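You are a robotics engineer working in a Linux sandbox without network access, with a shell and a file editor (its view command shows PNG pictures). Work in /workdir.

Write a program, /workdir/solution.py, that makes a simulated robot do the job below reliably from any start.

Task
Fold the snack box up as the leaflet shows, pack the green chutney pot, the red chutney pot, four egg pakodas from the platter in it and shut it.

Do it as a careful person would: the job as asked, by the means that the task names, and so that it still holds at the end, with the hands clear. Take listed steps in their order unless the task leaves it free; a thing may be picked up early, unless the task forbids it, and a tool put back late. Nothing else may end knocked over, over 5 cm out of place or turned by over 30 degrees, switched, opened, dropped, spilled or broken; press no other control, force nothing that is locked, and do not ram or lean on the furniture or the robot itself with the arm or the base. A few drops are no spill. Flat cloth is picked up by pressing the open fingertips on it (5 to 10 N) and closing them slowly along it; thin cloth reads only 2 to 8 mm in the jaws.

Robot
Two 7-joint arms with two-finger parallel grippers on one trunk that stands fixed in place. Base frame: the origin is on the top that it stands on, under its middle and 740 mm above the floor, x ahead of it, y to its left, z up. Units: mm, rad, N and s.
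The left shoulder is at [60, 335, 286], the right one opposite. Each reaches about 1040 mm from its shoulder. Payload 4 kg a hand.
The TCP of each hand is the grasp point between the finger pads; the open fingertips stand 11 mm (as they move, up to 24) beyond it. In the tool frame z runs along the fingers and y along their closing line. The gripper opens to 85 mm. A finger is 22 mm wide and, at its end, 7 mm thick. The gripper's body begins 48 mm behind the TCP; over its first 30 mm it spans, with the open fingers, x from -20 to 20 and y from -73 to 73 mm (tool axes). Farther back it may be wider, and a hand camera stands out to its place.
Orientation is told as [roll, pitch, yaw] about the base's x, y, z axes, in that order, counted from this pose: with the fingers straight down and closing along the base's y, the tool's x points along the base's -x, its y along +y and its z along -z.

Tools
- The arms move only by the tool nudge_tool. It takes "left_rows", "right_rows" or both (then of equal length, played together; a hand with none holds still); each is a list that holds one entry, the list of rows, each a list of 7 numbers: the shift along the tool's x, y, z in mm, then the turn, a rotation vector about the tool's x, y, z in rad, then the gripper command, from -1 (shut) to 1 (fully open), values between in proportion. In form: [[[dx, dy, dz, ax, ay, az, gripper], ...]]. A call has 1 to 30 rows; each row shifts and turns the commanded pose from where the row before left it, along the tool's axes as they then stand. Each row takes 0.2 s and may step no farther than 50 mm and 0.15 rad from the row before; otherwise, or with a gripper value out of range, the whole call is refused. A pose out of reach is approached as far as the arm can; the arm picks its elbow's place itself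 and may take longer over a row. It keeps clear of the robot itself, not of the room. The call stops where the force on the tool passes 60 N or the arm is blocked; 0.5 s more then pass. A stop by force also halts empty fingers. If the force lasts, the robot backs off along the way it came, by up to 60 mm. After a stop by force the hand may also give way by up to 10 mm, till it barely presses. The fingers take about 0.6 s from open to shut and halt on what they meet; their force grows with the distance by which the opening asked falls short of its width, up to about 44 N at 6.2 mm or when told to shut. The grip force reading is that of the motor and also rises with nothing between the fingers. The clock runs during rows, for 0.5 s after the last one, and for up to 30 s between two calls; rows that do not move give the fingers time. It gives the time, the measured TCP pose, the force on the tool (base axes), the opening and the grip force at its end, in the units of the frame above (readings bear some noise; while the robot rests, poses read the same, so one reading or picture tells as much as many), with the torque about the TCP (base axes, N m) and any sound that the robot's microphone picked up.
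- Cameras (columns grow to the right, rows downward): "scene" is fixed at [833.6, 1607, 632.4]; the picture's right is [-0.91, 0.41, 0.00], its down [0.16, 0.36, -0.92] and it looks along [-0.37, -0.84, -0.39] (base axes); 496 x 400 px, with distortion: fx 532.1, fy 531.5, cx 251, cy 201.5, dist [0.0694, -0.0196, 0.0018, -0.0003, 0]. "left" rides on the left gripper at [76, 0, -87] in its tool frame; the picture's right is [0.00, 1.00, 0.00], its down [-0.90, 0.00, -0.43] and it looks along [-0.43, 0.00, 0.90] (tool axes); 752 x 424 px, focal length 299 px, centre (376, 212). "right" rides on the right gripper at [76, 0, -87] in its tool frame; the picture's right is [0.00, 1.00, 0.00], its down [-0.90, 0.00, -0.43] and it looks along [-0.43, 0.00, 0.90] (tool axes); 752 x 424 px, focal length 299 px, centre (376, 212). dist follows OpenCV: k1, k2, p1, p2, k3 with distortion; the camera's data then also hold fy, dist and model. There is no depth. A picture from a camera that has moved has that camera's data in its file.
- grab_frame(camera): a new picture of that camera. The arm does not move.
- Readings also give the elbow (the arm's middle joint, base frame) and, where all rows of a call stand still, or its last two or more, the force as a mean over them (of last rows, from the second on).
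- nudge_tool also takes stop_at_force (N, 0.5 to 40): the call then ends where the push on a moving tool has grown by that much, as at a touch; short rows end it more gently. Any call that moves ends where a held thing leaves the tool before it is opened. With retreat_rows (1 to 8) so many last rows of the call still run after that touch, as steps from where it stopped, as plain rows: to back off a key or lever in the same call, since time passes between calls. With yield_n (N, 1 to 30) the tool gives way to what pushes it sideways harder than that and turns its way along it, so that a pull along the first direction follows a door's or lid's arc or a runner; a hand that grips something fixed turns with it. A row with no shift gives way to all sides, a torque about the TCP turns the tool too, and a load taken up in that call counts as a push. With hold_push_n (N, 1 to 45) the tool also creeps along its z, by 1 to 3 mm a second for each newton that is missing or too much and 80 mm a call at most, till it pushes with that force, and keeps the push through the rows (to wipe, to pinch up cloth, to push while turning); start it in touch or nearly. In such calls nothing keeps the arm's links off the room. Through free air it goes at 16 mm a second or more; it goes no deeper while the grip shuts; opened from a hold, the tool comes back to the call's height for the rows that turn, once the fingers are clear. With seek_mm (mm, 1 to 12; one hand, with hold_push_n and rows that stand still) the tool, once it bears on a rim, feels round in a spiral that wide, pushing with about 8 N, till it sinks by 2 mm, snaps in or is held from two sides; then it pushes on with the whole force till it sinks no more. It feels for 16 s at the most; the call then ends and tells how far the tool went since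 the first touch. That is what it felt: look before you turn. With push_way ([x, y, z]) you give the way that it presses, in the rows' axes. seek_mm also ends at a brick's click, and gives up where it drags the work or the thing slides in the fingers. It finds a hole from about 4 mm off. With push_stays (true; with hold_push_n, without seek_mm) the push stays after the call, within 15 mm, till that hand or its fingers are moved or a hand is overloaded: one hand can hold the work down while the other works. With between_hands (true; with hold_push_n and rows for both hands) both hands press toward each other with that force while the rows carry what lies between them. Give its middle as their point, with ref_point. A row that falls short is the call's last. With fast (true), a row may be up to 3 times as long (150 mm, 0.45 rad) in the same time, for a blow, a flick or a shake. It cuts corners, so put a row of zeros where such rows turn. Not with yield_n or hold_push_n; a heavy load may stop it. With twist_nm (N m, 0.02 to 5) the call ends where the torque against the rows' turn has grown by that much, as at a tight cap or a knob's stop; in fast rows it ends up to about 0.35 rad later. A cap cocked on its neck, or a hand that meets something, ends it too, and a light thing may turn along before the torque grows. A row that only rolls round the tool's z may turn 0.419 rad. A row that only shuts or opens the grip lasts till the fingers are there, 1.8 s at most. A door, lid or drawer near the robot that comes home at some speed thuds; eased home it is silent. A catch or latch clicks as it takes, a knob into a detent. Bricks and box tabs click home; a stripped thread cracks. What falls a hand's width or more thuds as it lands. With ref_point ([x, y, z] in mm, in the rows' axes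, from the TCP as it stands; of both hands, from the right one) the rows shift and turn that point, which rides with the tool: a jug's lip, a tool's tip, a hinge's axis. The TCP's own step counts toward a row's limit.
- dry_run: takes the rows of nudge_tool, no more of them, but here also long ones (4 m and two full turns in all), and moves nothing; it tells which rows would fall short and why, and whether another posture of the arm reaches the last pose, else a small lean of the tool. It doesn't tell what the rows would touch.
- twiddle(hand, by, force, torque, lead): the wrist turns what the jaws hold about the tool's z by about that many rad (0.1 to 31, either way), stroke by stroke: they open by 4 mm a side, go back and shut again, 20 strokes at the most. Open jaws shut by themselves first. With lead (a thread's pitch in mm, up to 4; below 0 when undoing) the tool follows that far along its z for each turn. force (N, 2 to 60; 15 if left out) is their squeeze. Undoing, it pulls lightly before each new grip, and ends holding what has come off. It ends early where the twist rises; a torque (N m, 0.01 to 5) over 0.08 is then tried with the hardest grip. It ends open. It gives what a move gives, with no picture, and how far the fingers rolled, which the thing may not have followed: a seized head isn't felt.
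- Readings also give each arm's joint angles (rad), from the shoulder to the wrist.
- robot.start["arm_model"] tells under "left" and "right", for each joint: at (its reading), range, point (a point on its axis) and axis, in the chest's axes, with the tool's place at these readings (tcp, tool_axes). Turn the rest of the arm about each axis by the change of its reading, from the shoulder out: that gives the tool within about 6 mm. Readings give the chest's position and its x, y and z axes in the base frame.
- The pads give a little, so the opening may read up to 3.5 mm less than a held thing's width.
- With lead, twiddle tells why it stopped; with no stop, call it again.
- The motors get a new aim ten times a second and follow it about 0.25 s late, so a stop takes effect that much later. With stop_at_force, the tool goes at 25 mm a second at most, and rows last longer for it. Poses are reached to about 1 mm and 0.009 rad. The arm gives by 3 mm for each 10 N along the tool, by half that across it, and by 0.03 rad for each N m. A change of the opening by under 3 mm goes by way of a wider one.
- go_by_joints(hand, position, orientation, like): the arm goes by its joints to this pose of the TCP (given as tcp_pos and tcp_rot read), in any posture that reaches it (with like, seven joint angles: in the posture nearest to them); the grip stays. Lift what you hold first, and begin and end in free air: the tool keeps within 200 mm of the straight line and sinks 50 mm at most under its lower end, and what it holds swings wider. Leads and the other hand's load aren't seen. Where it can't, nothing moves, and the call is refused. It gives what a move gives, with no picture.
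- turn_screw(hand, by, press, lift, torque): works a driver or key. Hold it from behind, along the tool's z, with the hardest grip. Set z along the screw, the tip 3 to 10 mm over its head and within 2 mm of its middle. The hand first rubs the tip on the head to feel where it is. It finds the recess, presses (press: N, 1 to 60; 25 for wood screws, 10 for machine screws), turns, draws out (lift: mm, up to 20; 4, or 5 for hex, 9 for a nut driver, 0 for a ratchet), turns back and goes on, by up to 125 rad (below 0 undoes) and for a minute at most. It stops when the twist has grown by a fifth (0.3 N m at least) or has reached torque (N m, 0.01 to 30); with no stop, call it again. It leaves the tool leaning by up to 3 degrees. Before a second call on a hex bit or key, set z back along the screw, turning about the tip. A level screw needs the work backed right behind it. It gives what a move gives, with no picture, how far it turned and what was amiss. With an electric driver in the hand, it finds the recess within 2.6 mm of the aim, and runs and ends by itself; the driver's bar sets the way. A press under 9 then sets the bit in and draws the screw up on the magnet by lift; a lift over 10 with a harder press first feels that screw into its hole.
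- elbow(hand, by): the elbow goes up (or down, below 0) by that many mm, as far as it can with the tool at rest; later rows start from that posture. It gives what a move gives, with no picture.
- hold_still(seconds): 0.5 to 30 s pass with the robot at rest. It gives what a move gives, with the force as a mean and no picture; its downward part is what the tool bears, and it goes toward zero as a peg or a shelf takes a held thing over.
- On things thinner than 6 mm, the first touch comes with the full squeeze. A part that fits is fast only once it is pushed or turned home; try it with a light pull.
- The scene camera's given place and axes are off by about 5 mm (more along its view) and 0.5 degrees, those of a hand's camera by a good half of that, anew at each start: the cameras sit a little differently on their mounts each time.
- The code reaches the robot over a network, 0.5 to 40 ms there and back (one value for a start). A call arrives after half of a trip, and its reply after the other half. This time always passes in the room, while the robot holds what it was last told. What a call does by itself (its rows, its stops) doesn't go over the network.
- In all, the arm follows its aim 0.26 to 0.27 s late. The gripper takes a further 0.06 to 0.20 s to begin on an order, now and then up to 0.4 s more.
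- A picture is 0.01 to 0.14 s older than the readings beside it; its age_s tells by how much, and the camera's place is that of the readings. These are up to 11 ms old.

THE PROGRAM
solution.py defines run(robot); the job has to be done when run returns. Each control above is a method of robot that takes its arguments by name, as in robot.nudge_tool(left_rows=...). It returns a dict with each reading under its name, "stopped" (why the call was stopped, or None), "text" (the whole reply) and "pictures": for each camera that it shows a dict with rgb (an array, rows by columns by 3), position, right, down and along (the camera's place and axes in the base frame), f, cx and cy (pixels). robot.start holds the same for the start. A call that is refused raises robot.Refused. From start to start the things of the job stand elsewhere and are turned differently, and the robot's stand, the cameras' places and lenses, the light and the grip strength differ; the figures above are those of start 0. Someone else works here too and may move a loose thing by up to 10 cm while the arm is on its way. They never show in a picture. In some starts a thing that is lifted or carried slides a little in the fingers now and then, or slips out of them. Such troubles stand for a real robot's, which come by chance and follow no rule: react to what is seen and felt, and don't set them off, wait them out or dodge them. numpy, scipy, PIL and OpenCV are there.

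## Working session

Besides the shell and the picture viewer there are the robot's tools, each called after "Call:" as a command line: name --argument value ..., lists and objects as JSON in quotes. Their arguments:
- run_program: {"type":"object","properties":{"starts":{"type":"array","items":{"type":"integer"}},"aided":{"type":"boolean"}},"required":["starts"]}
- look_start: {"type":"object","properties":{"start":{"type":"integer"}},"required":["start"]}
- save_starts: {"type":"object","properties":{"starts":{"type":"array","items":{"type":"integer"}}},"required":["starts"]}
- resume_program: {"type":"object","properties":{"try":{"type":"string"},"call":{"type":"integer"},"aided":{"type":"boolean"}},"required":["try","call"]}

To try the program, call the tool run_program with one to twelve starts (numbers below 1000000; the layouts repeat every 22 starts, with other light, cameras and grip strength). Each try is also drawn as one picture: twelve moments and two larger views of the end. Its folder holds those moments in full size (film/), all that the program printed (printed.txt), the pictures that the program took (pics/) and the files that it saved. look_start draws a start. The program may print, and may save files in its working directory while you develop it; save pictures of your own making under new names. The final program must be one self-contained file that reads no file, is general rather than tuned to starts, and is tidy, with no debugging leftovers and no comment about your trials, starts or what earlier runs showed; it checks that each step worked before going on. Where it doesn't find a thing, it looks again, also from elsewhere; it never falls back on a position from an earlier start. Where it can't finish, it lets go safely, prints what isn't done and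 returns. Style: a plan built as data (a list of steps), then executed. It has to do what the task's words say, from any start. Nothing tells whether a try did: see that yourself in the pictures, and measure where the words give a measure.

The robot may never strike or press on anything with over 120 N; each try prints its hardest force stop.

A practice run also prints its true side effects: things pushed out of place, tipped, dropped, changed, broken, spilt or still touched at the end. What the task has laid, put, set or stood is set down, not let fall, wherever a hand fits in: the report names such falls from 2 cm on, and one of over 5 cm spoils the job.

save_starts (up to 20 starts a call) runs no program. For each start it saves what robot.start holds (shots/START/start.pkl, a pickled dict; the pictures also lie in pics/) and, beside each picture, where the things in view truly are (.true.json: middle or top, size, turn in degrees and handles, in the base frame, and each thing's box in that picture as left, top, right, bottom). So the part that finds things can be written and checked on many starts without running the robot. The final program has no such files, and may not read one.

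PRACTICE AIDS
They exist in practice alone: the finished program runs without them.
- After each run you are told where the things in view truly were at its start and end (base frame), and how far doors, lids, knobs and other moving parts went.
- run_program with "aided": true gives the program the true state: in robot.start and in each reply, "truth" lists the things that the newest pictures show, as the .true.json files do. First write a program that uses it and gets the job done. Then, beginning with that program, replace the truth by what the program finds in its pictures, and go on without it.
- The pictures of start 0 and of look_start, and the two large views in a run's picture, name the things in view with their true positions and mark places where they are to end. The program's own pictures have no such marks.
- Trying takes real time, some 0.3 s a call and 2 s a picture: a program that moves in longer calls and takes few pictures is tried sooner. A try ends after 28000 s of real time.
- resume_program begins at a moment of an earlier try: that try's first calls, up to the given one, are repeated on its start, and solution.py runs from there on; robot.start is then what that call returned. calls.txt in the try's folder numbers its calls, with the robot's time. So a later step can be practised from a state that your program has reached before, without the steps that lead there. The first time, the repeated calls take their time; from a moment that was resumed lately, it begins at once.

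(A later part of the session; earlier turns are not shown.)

View /workdir/dev/scenes0.png

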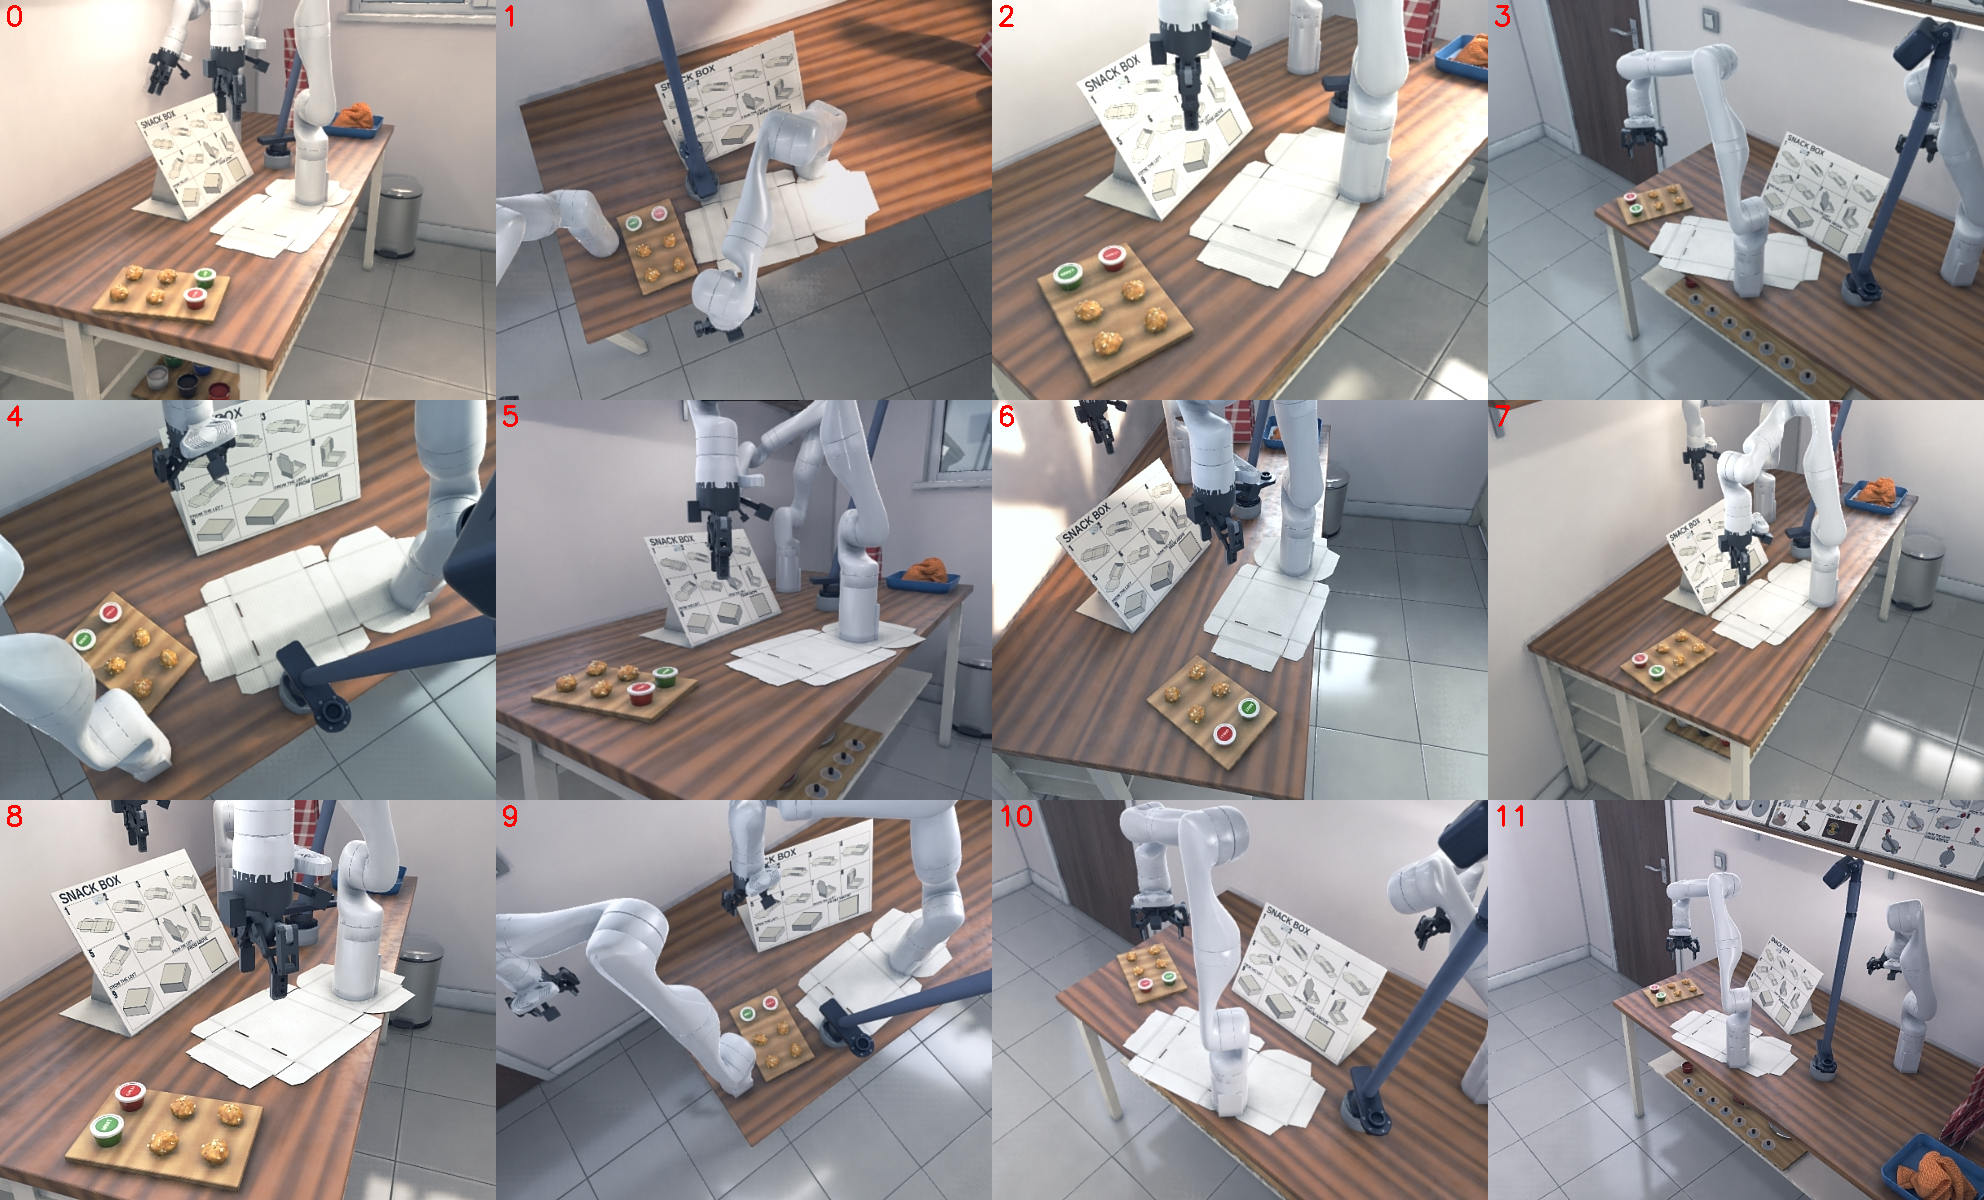

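View /workdir/dev/scenes1.png

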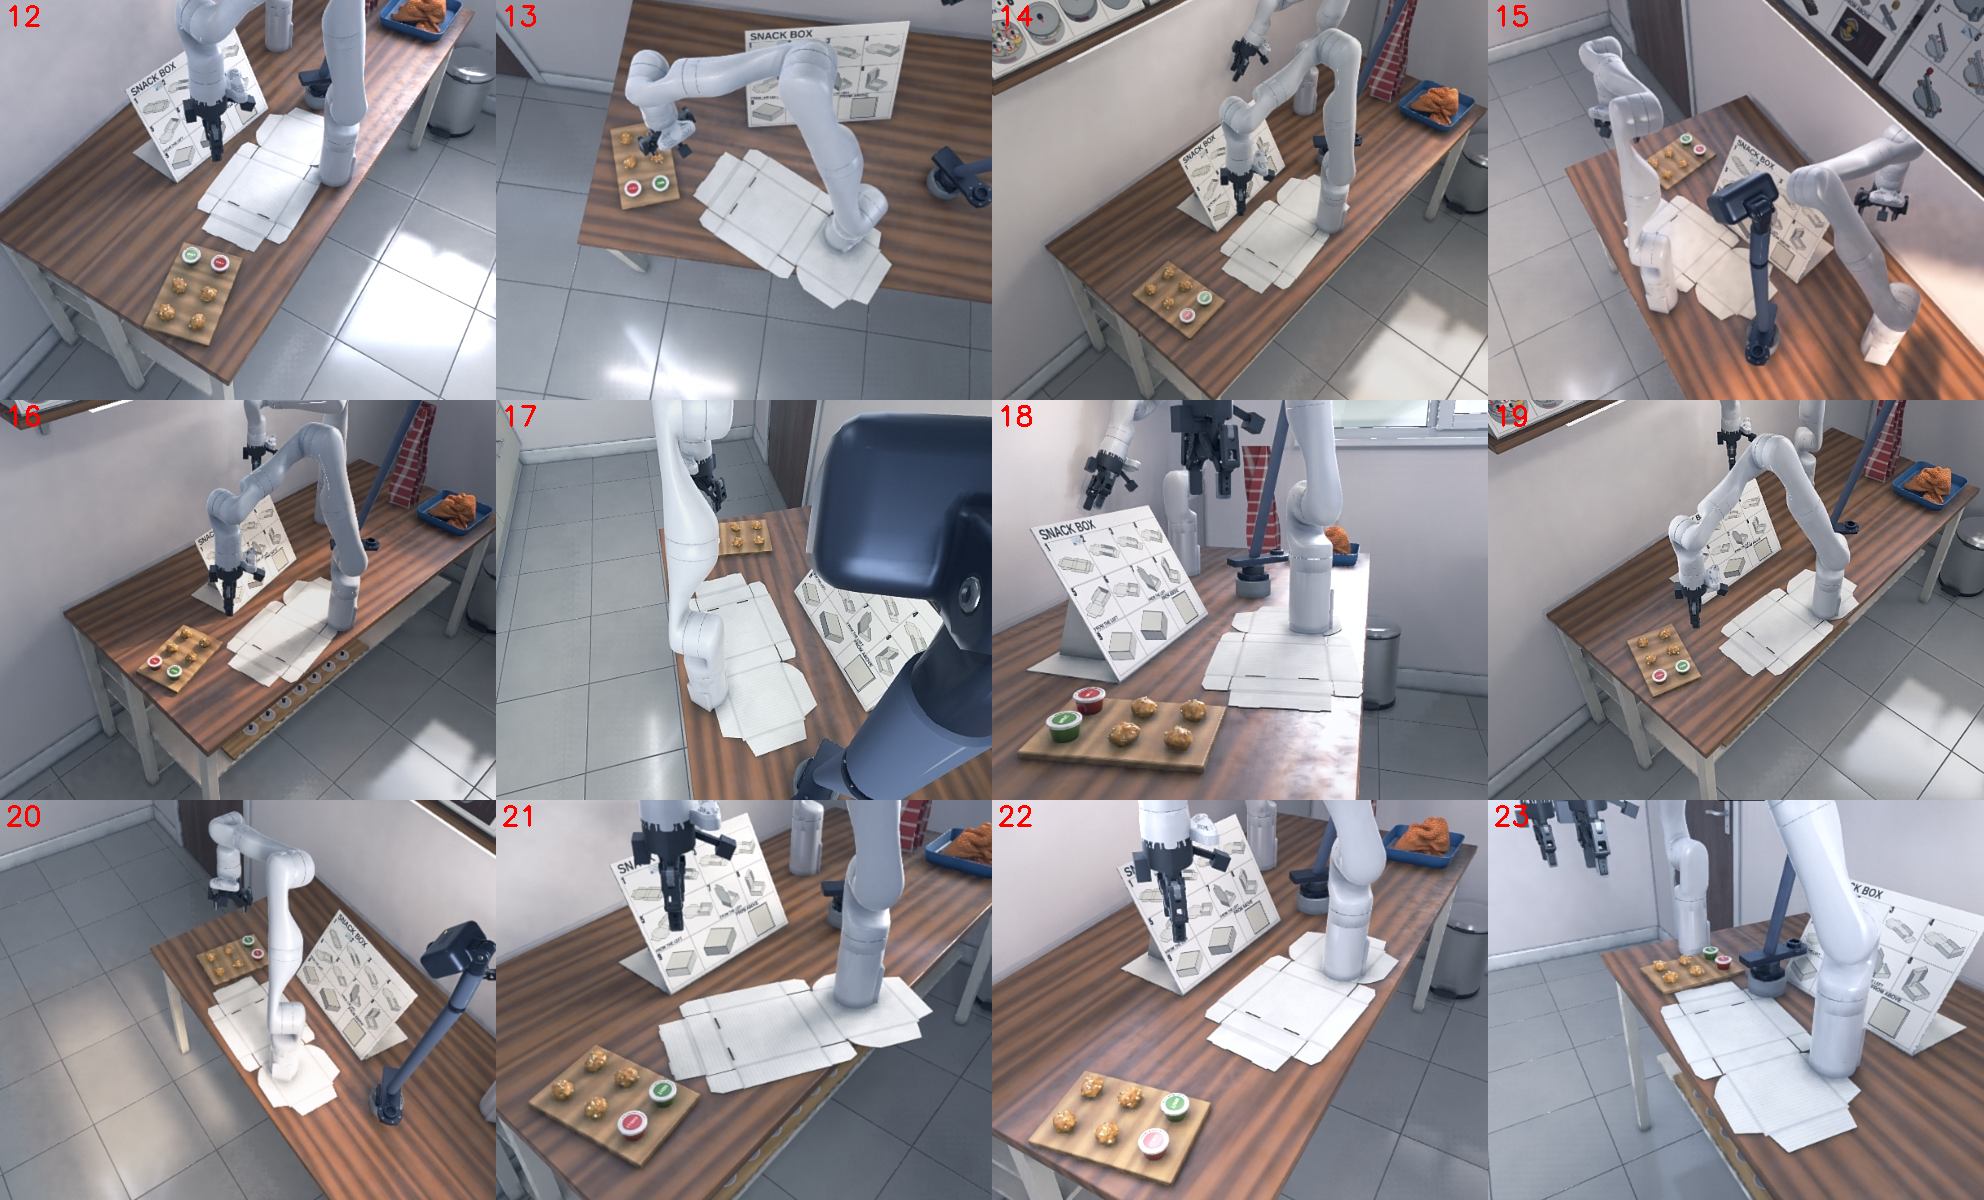

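```bash
cd /workdir; cat > dev/base.py <<'E'
import numpy as np, cv2, time, pickle, os
from scipy.spatial.transform import Rotation as Rot
R0=np.diag([-1.,1,-1])
def rpy2R(r): return Rot.from_euler('xyz',r).as_matrix()@R0
def R2rpy(R): return Rot.from_matrix(R@R0.T).as_euler('xyz')
def unit(v):
    v=np.asarray(v,float); return v/np.linalg.norm(v)
CAMP=np.array([76.,0,-87]); CAMR=np.array([[0,1,0],[-0.903,0,-0.4294],[-0.4294,0,0.903]]).T
def look_pose(eye,target,down):
    a=unit(np.array(target,float)-eye); d=np.array(down,float); d=unit(d-a*(a@d)); r=np.cross(d,a)
    R=np.column_stack([r,d,a])@CAMR.T
    R=Rot.from_matrix(R).as_matrix()
    return np.array(eye,float)-R@CAMP,R
def save(name,pic):
    cv2.imwrite(name+'.png',pic['rgb'][:,:,::-1])
    pickle.dump(pic,open(name+'.pkl','wb'))
E
cat > solution.py <<'E'
import sys,os
print(os.getcwd(), os.listdir('.'), os.path.exists('/workdir/dev/base.py'))
E
cat dev/base.py >> solution.py
cat >> solution.py <<'E'
def run(robot):
    print(dir(robot))
    def go(hand,p,R):
        try:
            r=robot.go_by_joints(hand=hand,position=[float(x) for x in p],orientation=[float(x) for x in R2rpy(R)])
            print(r['text'])
        except robot.Refused as e:
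            print('refused',e)
    n=np.array([np.cos(np.radians(130)),np.sin(np.radians(130)),0]); l=np.array([0.766,0.643,0])
    c=np.array([343,121,133.])+n*20
    nn=unit(n+np.array([0,0,0.6]))
    for k,(off,dist) in enumerate([((0,0),330),((100,50),200),((-80,50),200),((100,-30),200),((-80,-30),200)]):
        t=c+l*off[0]+np.array([0,0,off[1]])
        eye=t+nn*dist
        p,R=look_pose(eye,t+np.array([0,0,-20]),[0,0,-1])
        print(p,R2rpy(R))
        go('left',p,R)
        r=robot.grab_frame(camera='left')
        print(r.keys())
        save(f'leaf{k}',r['pictures']['left'])
E
```

```text
(no output)
```

Call:
run_program --starts '[0]' --aided true

```text
start 0: the program ran to its end; ended at 0 s after 10 calls; force stops 0; side effects: none; picture: runs/003_start0/film.png
truly, at the start (base frame, mm): snack box middle [215.0, 420.0, 2.0], turned 130.0 degrees; green chutney pot middle [513.0, 670.0, 26.0], turned 56.0 degrees; snack box inside top [214.0, 418.0, 3.0], turned 130.0 degrees; red chutney pot middle [557.0, 735.0, 26.0], turned 56.0 degrees; egg pakoda middle [583.0, 623.0, 25.0], turned 16.0 degrees; egg pakoda middle [646.0, 581.0, 25.0], turned -124.0 degrees; egg pakoda middle [626.0, 688.0, 25.0], turned 86.0 degrees; egg pakoda middle [689.0, 646.0, 25.0], turned -54.0 degrees; snack box inner wall middle [351.0, 533.0, 2.0], turned to -0.0 degrees (shut 90.0, open 0.0); snack box wall top middle [329.0, 514.0, 2.0], turned to -0.0 degrees (shut 90.0, open 0.0); snack box front wall middle [306.0, 495.0, 2.0], turned to -0.0 degrees (shut 90.0, open 0.0); snack box left front ear middle [378.0, 408.0, 2.0], turned to -0.0 degrees (shut 90.0, open 0.0); snack box right front ear middle [233.0, 582.0, 2.0], turned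 to -0.0 degrees (shut 90.0, open 0.0); snack box left side middle [287.0, 333.0, 2.0], turned to 0.0 degrees (shut 90.0, open 0.0); snack box right side middle [143.0, 506.0, 2.0], turned to 0.0 degrees (shut 90.0, open 0.0); snack box leaflet middle [343.0, 121.0, 133.0], turned -140.0 degrees
truly, at the end (base frame, mm): snack box middle [215.0, 420.0, 2.0], turned 130.0 degrees; green chutney pot middle [513.0, 670.0, 26.0], turned 56.0 degrees; snack box inside top [214.0, 418.0, 3.0], turned 130.0 degrees; red chutney pot middle [557.0, 735.0, 26.0], turned 56.0 degrees; egg pakoda middle [583.0, 623.0, 25.0], turned 16.0 degrees; egg pakoda middle [646.0, 581.0, 25.0], turned -124.0 degrees; egg pakoda middle [626.0, 688.0, 25.0], turned 86.0 degrees; egg pakoda middle [689.0, 646.0, 25.0], turned -54.0 degrees; snack box inner wall middle [351.0, 533.0, 2.0], turned to -0.0 degrees (shut 90.0, open 0.0); snack box wall top middle [329.0, 514.0, 2.0], turned to -0.0 degrees (shut 90.0, open 0.0); snack box front wall middle [306.0, 495.0, 2.0], turned to -0.0 degrees (shut 90.0, open 0.0); snack box left front ear middle [378.0, 408.0, 2.0], turned to -0.0 degrees (shut 90.0, open 0.0); snack box right front ear middle [233.0, 582.0, 2.0], turned to -0.0 degrees (shut 90.0, open 0.0); snack box left side middle [287.0, 333.0, 2.0], turned to 0.0 degrees (shut 90.0, open 0.0); snack box right side middle [143.0, 506.0, 2.0], turned to 0.0 degrees (shut 90.0, open 0.0); snack box leaflet middle [343.0, 121.0, 133.0], turned -140.0 degrees
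truly, parts that move: snack box inner wall turns from 90 (shut) to 0 (open) degrees: -0 at the start, -0 to -0 on the way, -0 at the end; snack box wall top turns from 90 (shut) to 0 (open) degrees: -0 at the start, -0 to -0 on the way, -0 at the end; snack box front wall turns from 90 (shut) to 0 (open) degrees: -0 at the start, -0 to -0 on the way, -0 at the end; snack box left front ear turns from 90 (shut) to 0 (open) degrees: -0 at the start, -0 to -0 on the way, -0 at the end; snack box right front ear turns from 90 (shut) to 0 (open) degrees: -0 at the start, -0 to -0 on the way, -0 at the end; snack box left side turns from 90 (shut) to 0 (open) degrees: 0 at the start, 0 to 0 on the way, 0 at the end; snack box right side turns from 90 (shut) to 0 (open) degrees: 0 at the start, 0 to 0 on the way, 0 at the end
/workdir/runs/003_start0 ['.link', 'solution.py', 'printed.txt', 'pics'] True
['Refused', '__class__', '__delattr__', '__dict__', '__dir__', '__doc__', '__eq__', '__firstlineno__', '__format__', '__ge__', '__getattr__', '__getattribute__', '__getstate__', '__gt__', '__hash__', '__init__', '__init_subclass__', '__le__', '__lt__', '__module__', '__ne__', '__new__', '__reduce__', '__reduce_ex__', '__repr__', '__setattr__', '__sizeof__', '__static_attributes__', '__str__', '__subclasshook__', '__weakref__', '_answer', '_n', 'start']
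[196.42273808 295.68397849 214.86797341] [1.77635684e-15 1.42389908e+00 2.26892803e+00]
refused it found no way there; nothing moved
dict_keys(['stopped', 'text', 'taken', 'truth', 'pictures'])
[342.90113767 276.70614473 195.70172151] [-1.11022302e-15  1.39288094e+00  2.26892803e+00]
refused it found no way there; nothing moved
dict_keys(['stopped', 'text', 'taken', 'truth', 'pictures'])
[205.02113767 160.96614473 195.70172151] [-4.44089210e-16  1.39288094e+00  2.26892803e+00]
refused it found no way there; nothing moved
dict_keys(['stopped', 'text', 'taken', 'truth', 'pictures'])
[342.90113767 276.70614473 115.70172151] [-1.11022302e-15  1.39288094e+00  2.26892803e+00]
refused it found no way there; nothing moved
dict_keys(['stopped', 'text', 'taken', 'truth', 'pictures'])
[205.02113767 160.96614473 115.70172151] [-4.44089210e-16  1.39288094e+00  2.26892803e+00]
refused it found no way there; nothing moved
dict_keys(['stopped', 'text', 'taken', 'truth', 'pictures'])
```

```bash
cd /workdir; cat > solution.py <<'E'
import sys,os
sys.path.insert(0,'/workdir/dev')
from base import *
def run(robot):
    def go(hand,p,R):
        try:
            r=robot.go_by_joints(hand=hand,position=[float(x) for x in p],orientation=[float(x) for x in R2rpy(R)])
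            print({k:r[k] for k in r if k.startswith('left') or k in('clock','stopped')})
        except robot.Refused as e:
            print('refused',e)
    n=np.array([np.cos(np.radians(130)),np.sin(np.radians(130)),0]); l=np.array([0.766,0.643,0])
    c=np.array([343,121,133.])+n*20
    nn=unit(n+np.array([0,0,0.8]))
    for k,(off,dist) in enumerate([((20,0),290),((110,50),200),((0,50),200),((-100,50),200),((110,-20),220),((-60,-20),220)]):
        t=c+l*off[0]+np.array([0,0,off[1]])
        eye=t+nn*dist
        p,R=look_pose(eye,t+np.array([0,0,20]),[0,0,1])
        print(p,R2rpy(R))
        go('left',p,R)
        r=robot.grab_frame(camera='left')
        save(f'leaf{k}',r['pictures']['left'])
    for k,(p,yaw) in enumerate([((330,450,300),0.7),((330,450,300),-0.87),((330,450,300),2.27),((260,460,300),-2.44)]):
        go('left',p,rpy2R([0,0,yaw]))
        r=robot.grab_frame(camera='left')
        save(f'box{k}',r['pictures']['left'])
E
```

```text
(no output)
```

Call:
run_program --starts '[0]' --aided true

```text
start 0: the program ran to its end; ended at 47 s after 20 calls; force stops 0; side effects: none; picture: runs/004_start0/film.png
truly, at the start (base frame, mm): snack box middle [215.0, 420.0, 2.0], turned 130.0 degrees; green chutney pot middle [513.0, 670.0, 26.0], turned 56.0 degrees; snack box inside top [214.0, 418.0, 3.0], turned 130.0 degrees; red chutney pot middle [557.0, 735.0, 26.0], turned 56.0 degrees; egg pakoda middle [583.0, 623.0, 25.0], turned 16.0 degrees; egg pakoda middle [646.0, 581.0, 25.0], turned -124.0 degrees; egg pakoda middle [626.0, 688.0, 25.0], turned 86.0 degrees; egg pakoda middle [689.0, 646.0, 25.0], turned -54.0 degrees; snack box inner wall middle [351.0, 533.0, 2.0], turned to -0.0 degrees (shut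 90.0, open 0.0); snack box wall top middle [329.0, 514.0, 2.0], turned to -0.0 degrees (shut 90.0, open 0.0); snack box front wall middle [306.0, 495.0, 2.0], turned to -0.0 degrees (shut 90.0, open 0.0); snack box left front ear middle [378.0, 408.0, 2.0], turned to -0.0 degrees (shut 90.0, open 0.0); snack box right front ear middle [233.0, 582.0, 2.0], turned to -0.0 degrees (shut 90.0, open 0.0); snack box left side middle [287.0, 333.0, 2.0], turned to 0.0 degrees (shut 90.0, open 0.0); snack box right side middle [143.0, 506.0, 2.0], turned to 0.0 degrees (shut 90.0, open 0.0); snack box leaflet middle [343.0, 121.0, 133.0], turned -140.0 degrees
truly, at the end (base frame, mm): snack box middle [215.0, 420.0, 2.0], turned 130.0 degrees; green chutney pot middle [513.0, 670.0, 26.0], turned 56.0 degrees; snack box inside top [214.0, 418.0, 3.0], turned 130.0 degrees; red chutney pot middle [557.0, 735.0, 26.0], turned 56.0 degrees; egg pakoda middle [583.0, 623.0, 25.0], turned 16.0 degrees; egg pakoda middle [646.0, 581.0, 25.0], turned -124.0 degrees; egg pakoda middle [626.0, 688.0, 25.0], turned 86.0 degrees; egg pakoda middle [689.0, 646.0, 25.0], turned -54.0 degrees; snack box front wall middle [306.0, 495.0, 2.0], turned to -0.0 degrees (shut 90.0, open 0.0); snack box wall top middle [329.0, 514.0, 2.0], turned to -0.0 degrees (shut 90.0, open 0.0); snack box inner wall middle [351.0, 533.0, 2.0], turned to -0.0 degrees (shut 90.0, open 0.0); snack box right front ear middle [233.0, 582.0, 2.0], turned to -0.0 degrees (shut 90.0, open 0.0); snack box right side middle [143.0, 506.0, 2.0], turned to 0.0 degrees (shut 90.0, open 0.0); snack box left front ear middle [378.0, 408.0, 2.0], turned to -0.0 degrees (shut 90.0, open 0.0); snack box left side middle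 [287.0, 333.0, 2.0], turned to 0.0 degrees (shut 90.0, open 0.0); snack box back wall middle [124.0, 344.0, 2.0], turned to -0.0 degrees (shut 90.0, open 0.0)
truly, parts that move: snack box inner wall turns from 90 (shut) to 0 (open) degrees: -0 at the start, -0 to -0 on the way, -0 at the end; snack box wall top turns from 90 (shut) to 0 (open) degrees: -0 at the start, -0 to -0 on the way, -0 at the end; snack box front wall turns from 90 (shut) to 0 (open) degrees: -0 at the start, -0 to -0 on the way, -0 at the end; snack box left front ear turns from 90 (shut) to 0 (open) degrees: -0 at the start, -0 to -0 on the way, -0 at the end; snack box right front ear turns from 90 (shut) to 0 (open) degrees: -0 at the start, -0 to -0 on the way, -0 at the end; snack box left side turns from 90 (shut) to 0 (open) degrees: 0 at the start, 0 to 0 on the way, 0 at the end; snack box right side turns from 90 (shut) to 0 (open) degrees: 0 at the start, 0 to 0 on the way, 0 at the end; snack box left back ear turns from 90 (shut) to 0 (open) degrees: 0 at the start, 0 to 0 on the way, 0 at the end
int angles': [-0.082, -0.333, -0.215, 2.379, -0.628, 0.771, -2.014], 'left_elbow': [-80.3, 322.9, 683.8]}
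[223.70141017 107.58619782 271.87385831] [-1.66533454e-16 -5.35276108e-01 -8.72664626e-01]
{'stopped': None, 'clock': 7.9, 'left_tcp_pos': [223.6, 107.8, 271.8], 'left_tcp_rot': [-0.002, -0.539, -0.869], 'left_ft_force': [0.6, -0.6, 0.2], 'left_wrist_torque': [-0.04, 0.02, 0.0], 'left_opening': 85.3, 'left_finger_force': 0.0, 'left_joint angles': [-0.082, -0.546, -0.525, 2.409, -0.686, 0.81, -2.334], 'left_elbow': [-159.9, 317.9, 643.3]}
[374.33557445 254.80287429 213.49340931] [-1.11022302e-16 -5.27298574e-01 -8.72664626e-01]
{'stopped': None, 'clock': 11.1, 'left_tcp_pos': [374.5, 255.0, 213.6], 'left_tcp_rot': [0.002, -0.53, -0.873], 'left_ft_force': [-0.4, 1.0, 0.7], 'left_wrist_torque': [0.01, -0.01, 0.01], 'left_opening': 85.3, 'left_finger_force': 0.2, 'left_joint angles': [-0.773, 0.016, -0.562, 2.36, -0.794, 0.661, -1.442], 'left_elbow': [57.3, 339.1, 706.8]}
[244.11557445 145.49287429 213.49340931] [ 5.55111512e-17 -5.27298574e-01 -8.72664626e-01]
refused it found no way there; nothing moved
{'stopped': None, 'clock': 21.6, 'left_tcp_pos': [329.7, 450.1, 299.7], 'left_tcp_rot': [0.0, -0.002, 0.702], 'left_ft_force': [-0.6, -0.3, 0.7], 'left_wrist_torque': [0.0, 0.04, 0.02], 'left_opening': 85.3, 'left_finger_force': 0.1, 'left_joint angles': [1.562, -0.777, 1.11, 1.92, 0.681, 1.62, 1.88], 'left_elbow': [65.8, 622.8, 588.4]}
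{'stopped': None, 'clock': 33.0, 'left_tcp_pos': [329.8, 449.6, 299.7], 'left_tcp_rot': [0.001, 0.003, -0.869], 'left_ft_force': [0.2, 0.0, -0.8], 'left_wrist_torque': [0.02, 0.0, -0.06], 'left_opening': 85.3, 'left_finger_force': 0.2, 'left_joint angles': [-0.267, -0.014, 0.15, 1.899, 0.005, 1.257, -1.857], 'left_elbow': [53.6, 334.5, 708.6]}
{'stopped': None, 'clock': 42.8, 'left_tcp_pos': [330.4, 450.0, 299.8], 'left_tcp_rot': [0.0, 0.0, 2.269], 'left_ft_force': [0.9, -0.3, 0.5], 'left_wrist_torque': [-0.01, 0.0, 0.0], 'left_opening': 85.3, 'left_finger_force': 0.1, 'left_joint angles': [-0.232, -0.014, 0.188, 1.897, 0.002, 1.257, 1.293], 'left_elbow': [53.6, 334.5, 708.6]}
{'stopped': None, 'clock': 47.3, 'left_tcp_pos': [260.0, 459.8, 300.2], 'left_tcp_rot': [-0.002, 0.002, -2.438], 'left_ft_force': [-0.1, 0.3, -0.6], 'left_wrist_torque': [0.01, -0.01, -0.01], 'left_opening': 85.3, 'left_finger_force': 0.0, 'left_joint angles': [-1.159, -0.159, -0.478, 2.005, -0.075, 1.276, 0.003], 'left_elbow': [29.3, 270.6, 702.9]}
```

```bash
cd /workdir/runs/004_start0; ls . pics film; cat calls.txt | cut -c1-200; python3 -c "
import cv2,numpy as np
for k in range(6):
    a=cv2.imread(f'leaf{k}.png')[::-1,::-1]
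    cv2.imwrite(f'/workdir/dev/leaf{k}.png',cv2.resize(a,None,fx=2.5,fy=2.5,interpolation=cv2.INTER_CUBIC))
cv2.imwrite('/workdir/dev/box.png',np.vstack([np.hstack([cv2.imread(f'box{2*i+j}.png') for j in range(2)]) for i in range(2)]))
"
```

```text
.:
box0.pkl
box0.png
box1.pkl
box1.png
box2.pkl
box2.png
box3.pkl
box3.png
calls.txt
film
film.png
leaf0.pkl
leaf0.png
leaf1.pkl
leaf1.png
leaf2.pkl
leaf2.png
leaf3.pkl
leaf3.png
leaf4.pkl
leaf4.png
leaf5.pkl
leaf5.png
pics
printed.txt
solution.py

film:
00_0s.png
01_6s.png
02_6s.png
03_11s.png
04_11s.png
05_22s.png
06_22s.png
07_33s.png
08_33s.png
09_43s.png
10_43s.png
11_47s.png

pics:
000_left.json
000_left.png
000_right.json
000_right.png
000_scene.json
000_scene.png
002_left.json
002_left.png
004_left.json
004_left.png
007_left.json
007_left.png
009_left.json
009_left.png
011_left.json
011_left.png
014_left.json
014_left.png
017_left.json
017_left.png
020_left.json
020_left.png
023_left.json
023_left.png
025_left.json
025_left.png
1 3.0 s go_by_joints
2 3.0 s grab_frame
3 4.6 s go_by_joints
4 4.6 s grab_frame
5 6.2 s go_by_joints
6 6.2 s grab_frame
7 7.9 s go_by_joints
8 7.9 s grab_frame
9 11.1 s go_by_joints
10 11.2 s grab_frame
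11 11.2 s grab_frame
12 21.6 s go_by_joints
13 21.6 s grab_frame
14 33.0 s go_by_joints
15 33.1 s grab_frame
16 42.8 s go_by_joints
17 42.9 s grab_frame
18 47.3 s go_by_joints
19 47.3 s grab_frame
```

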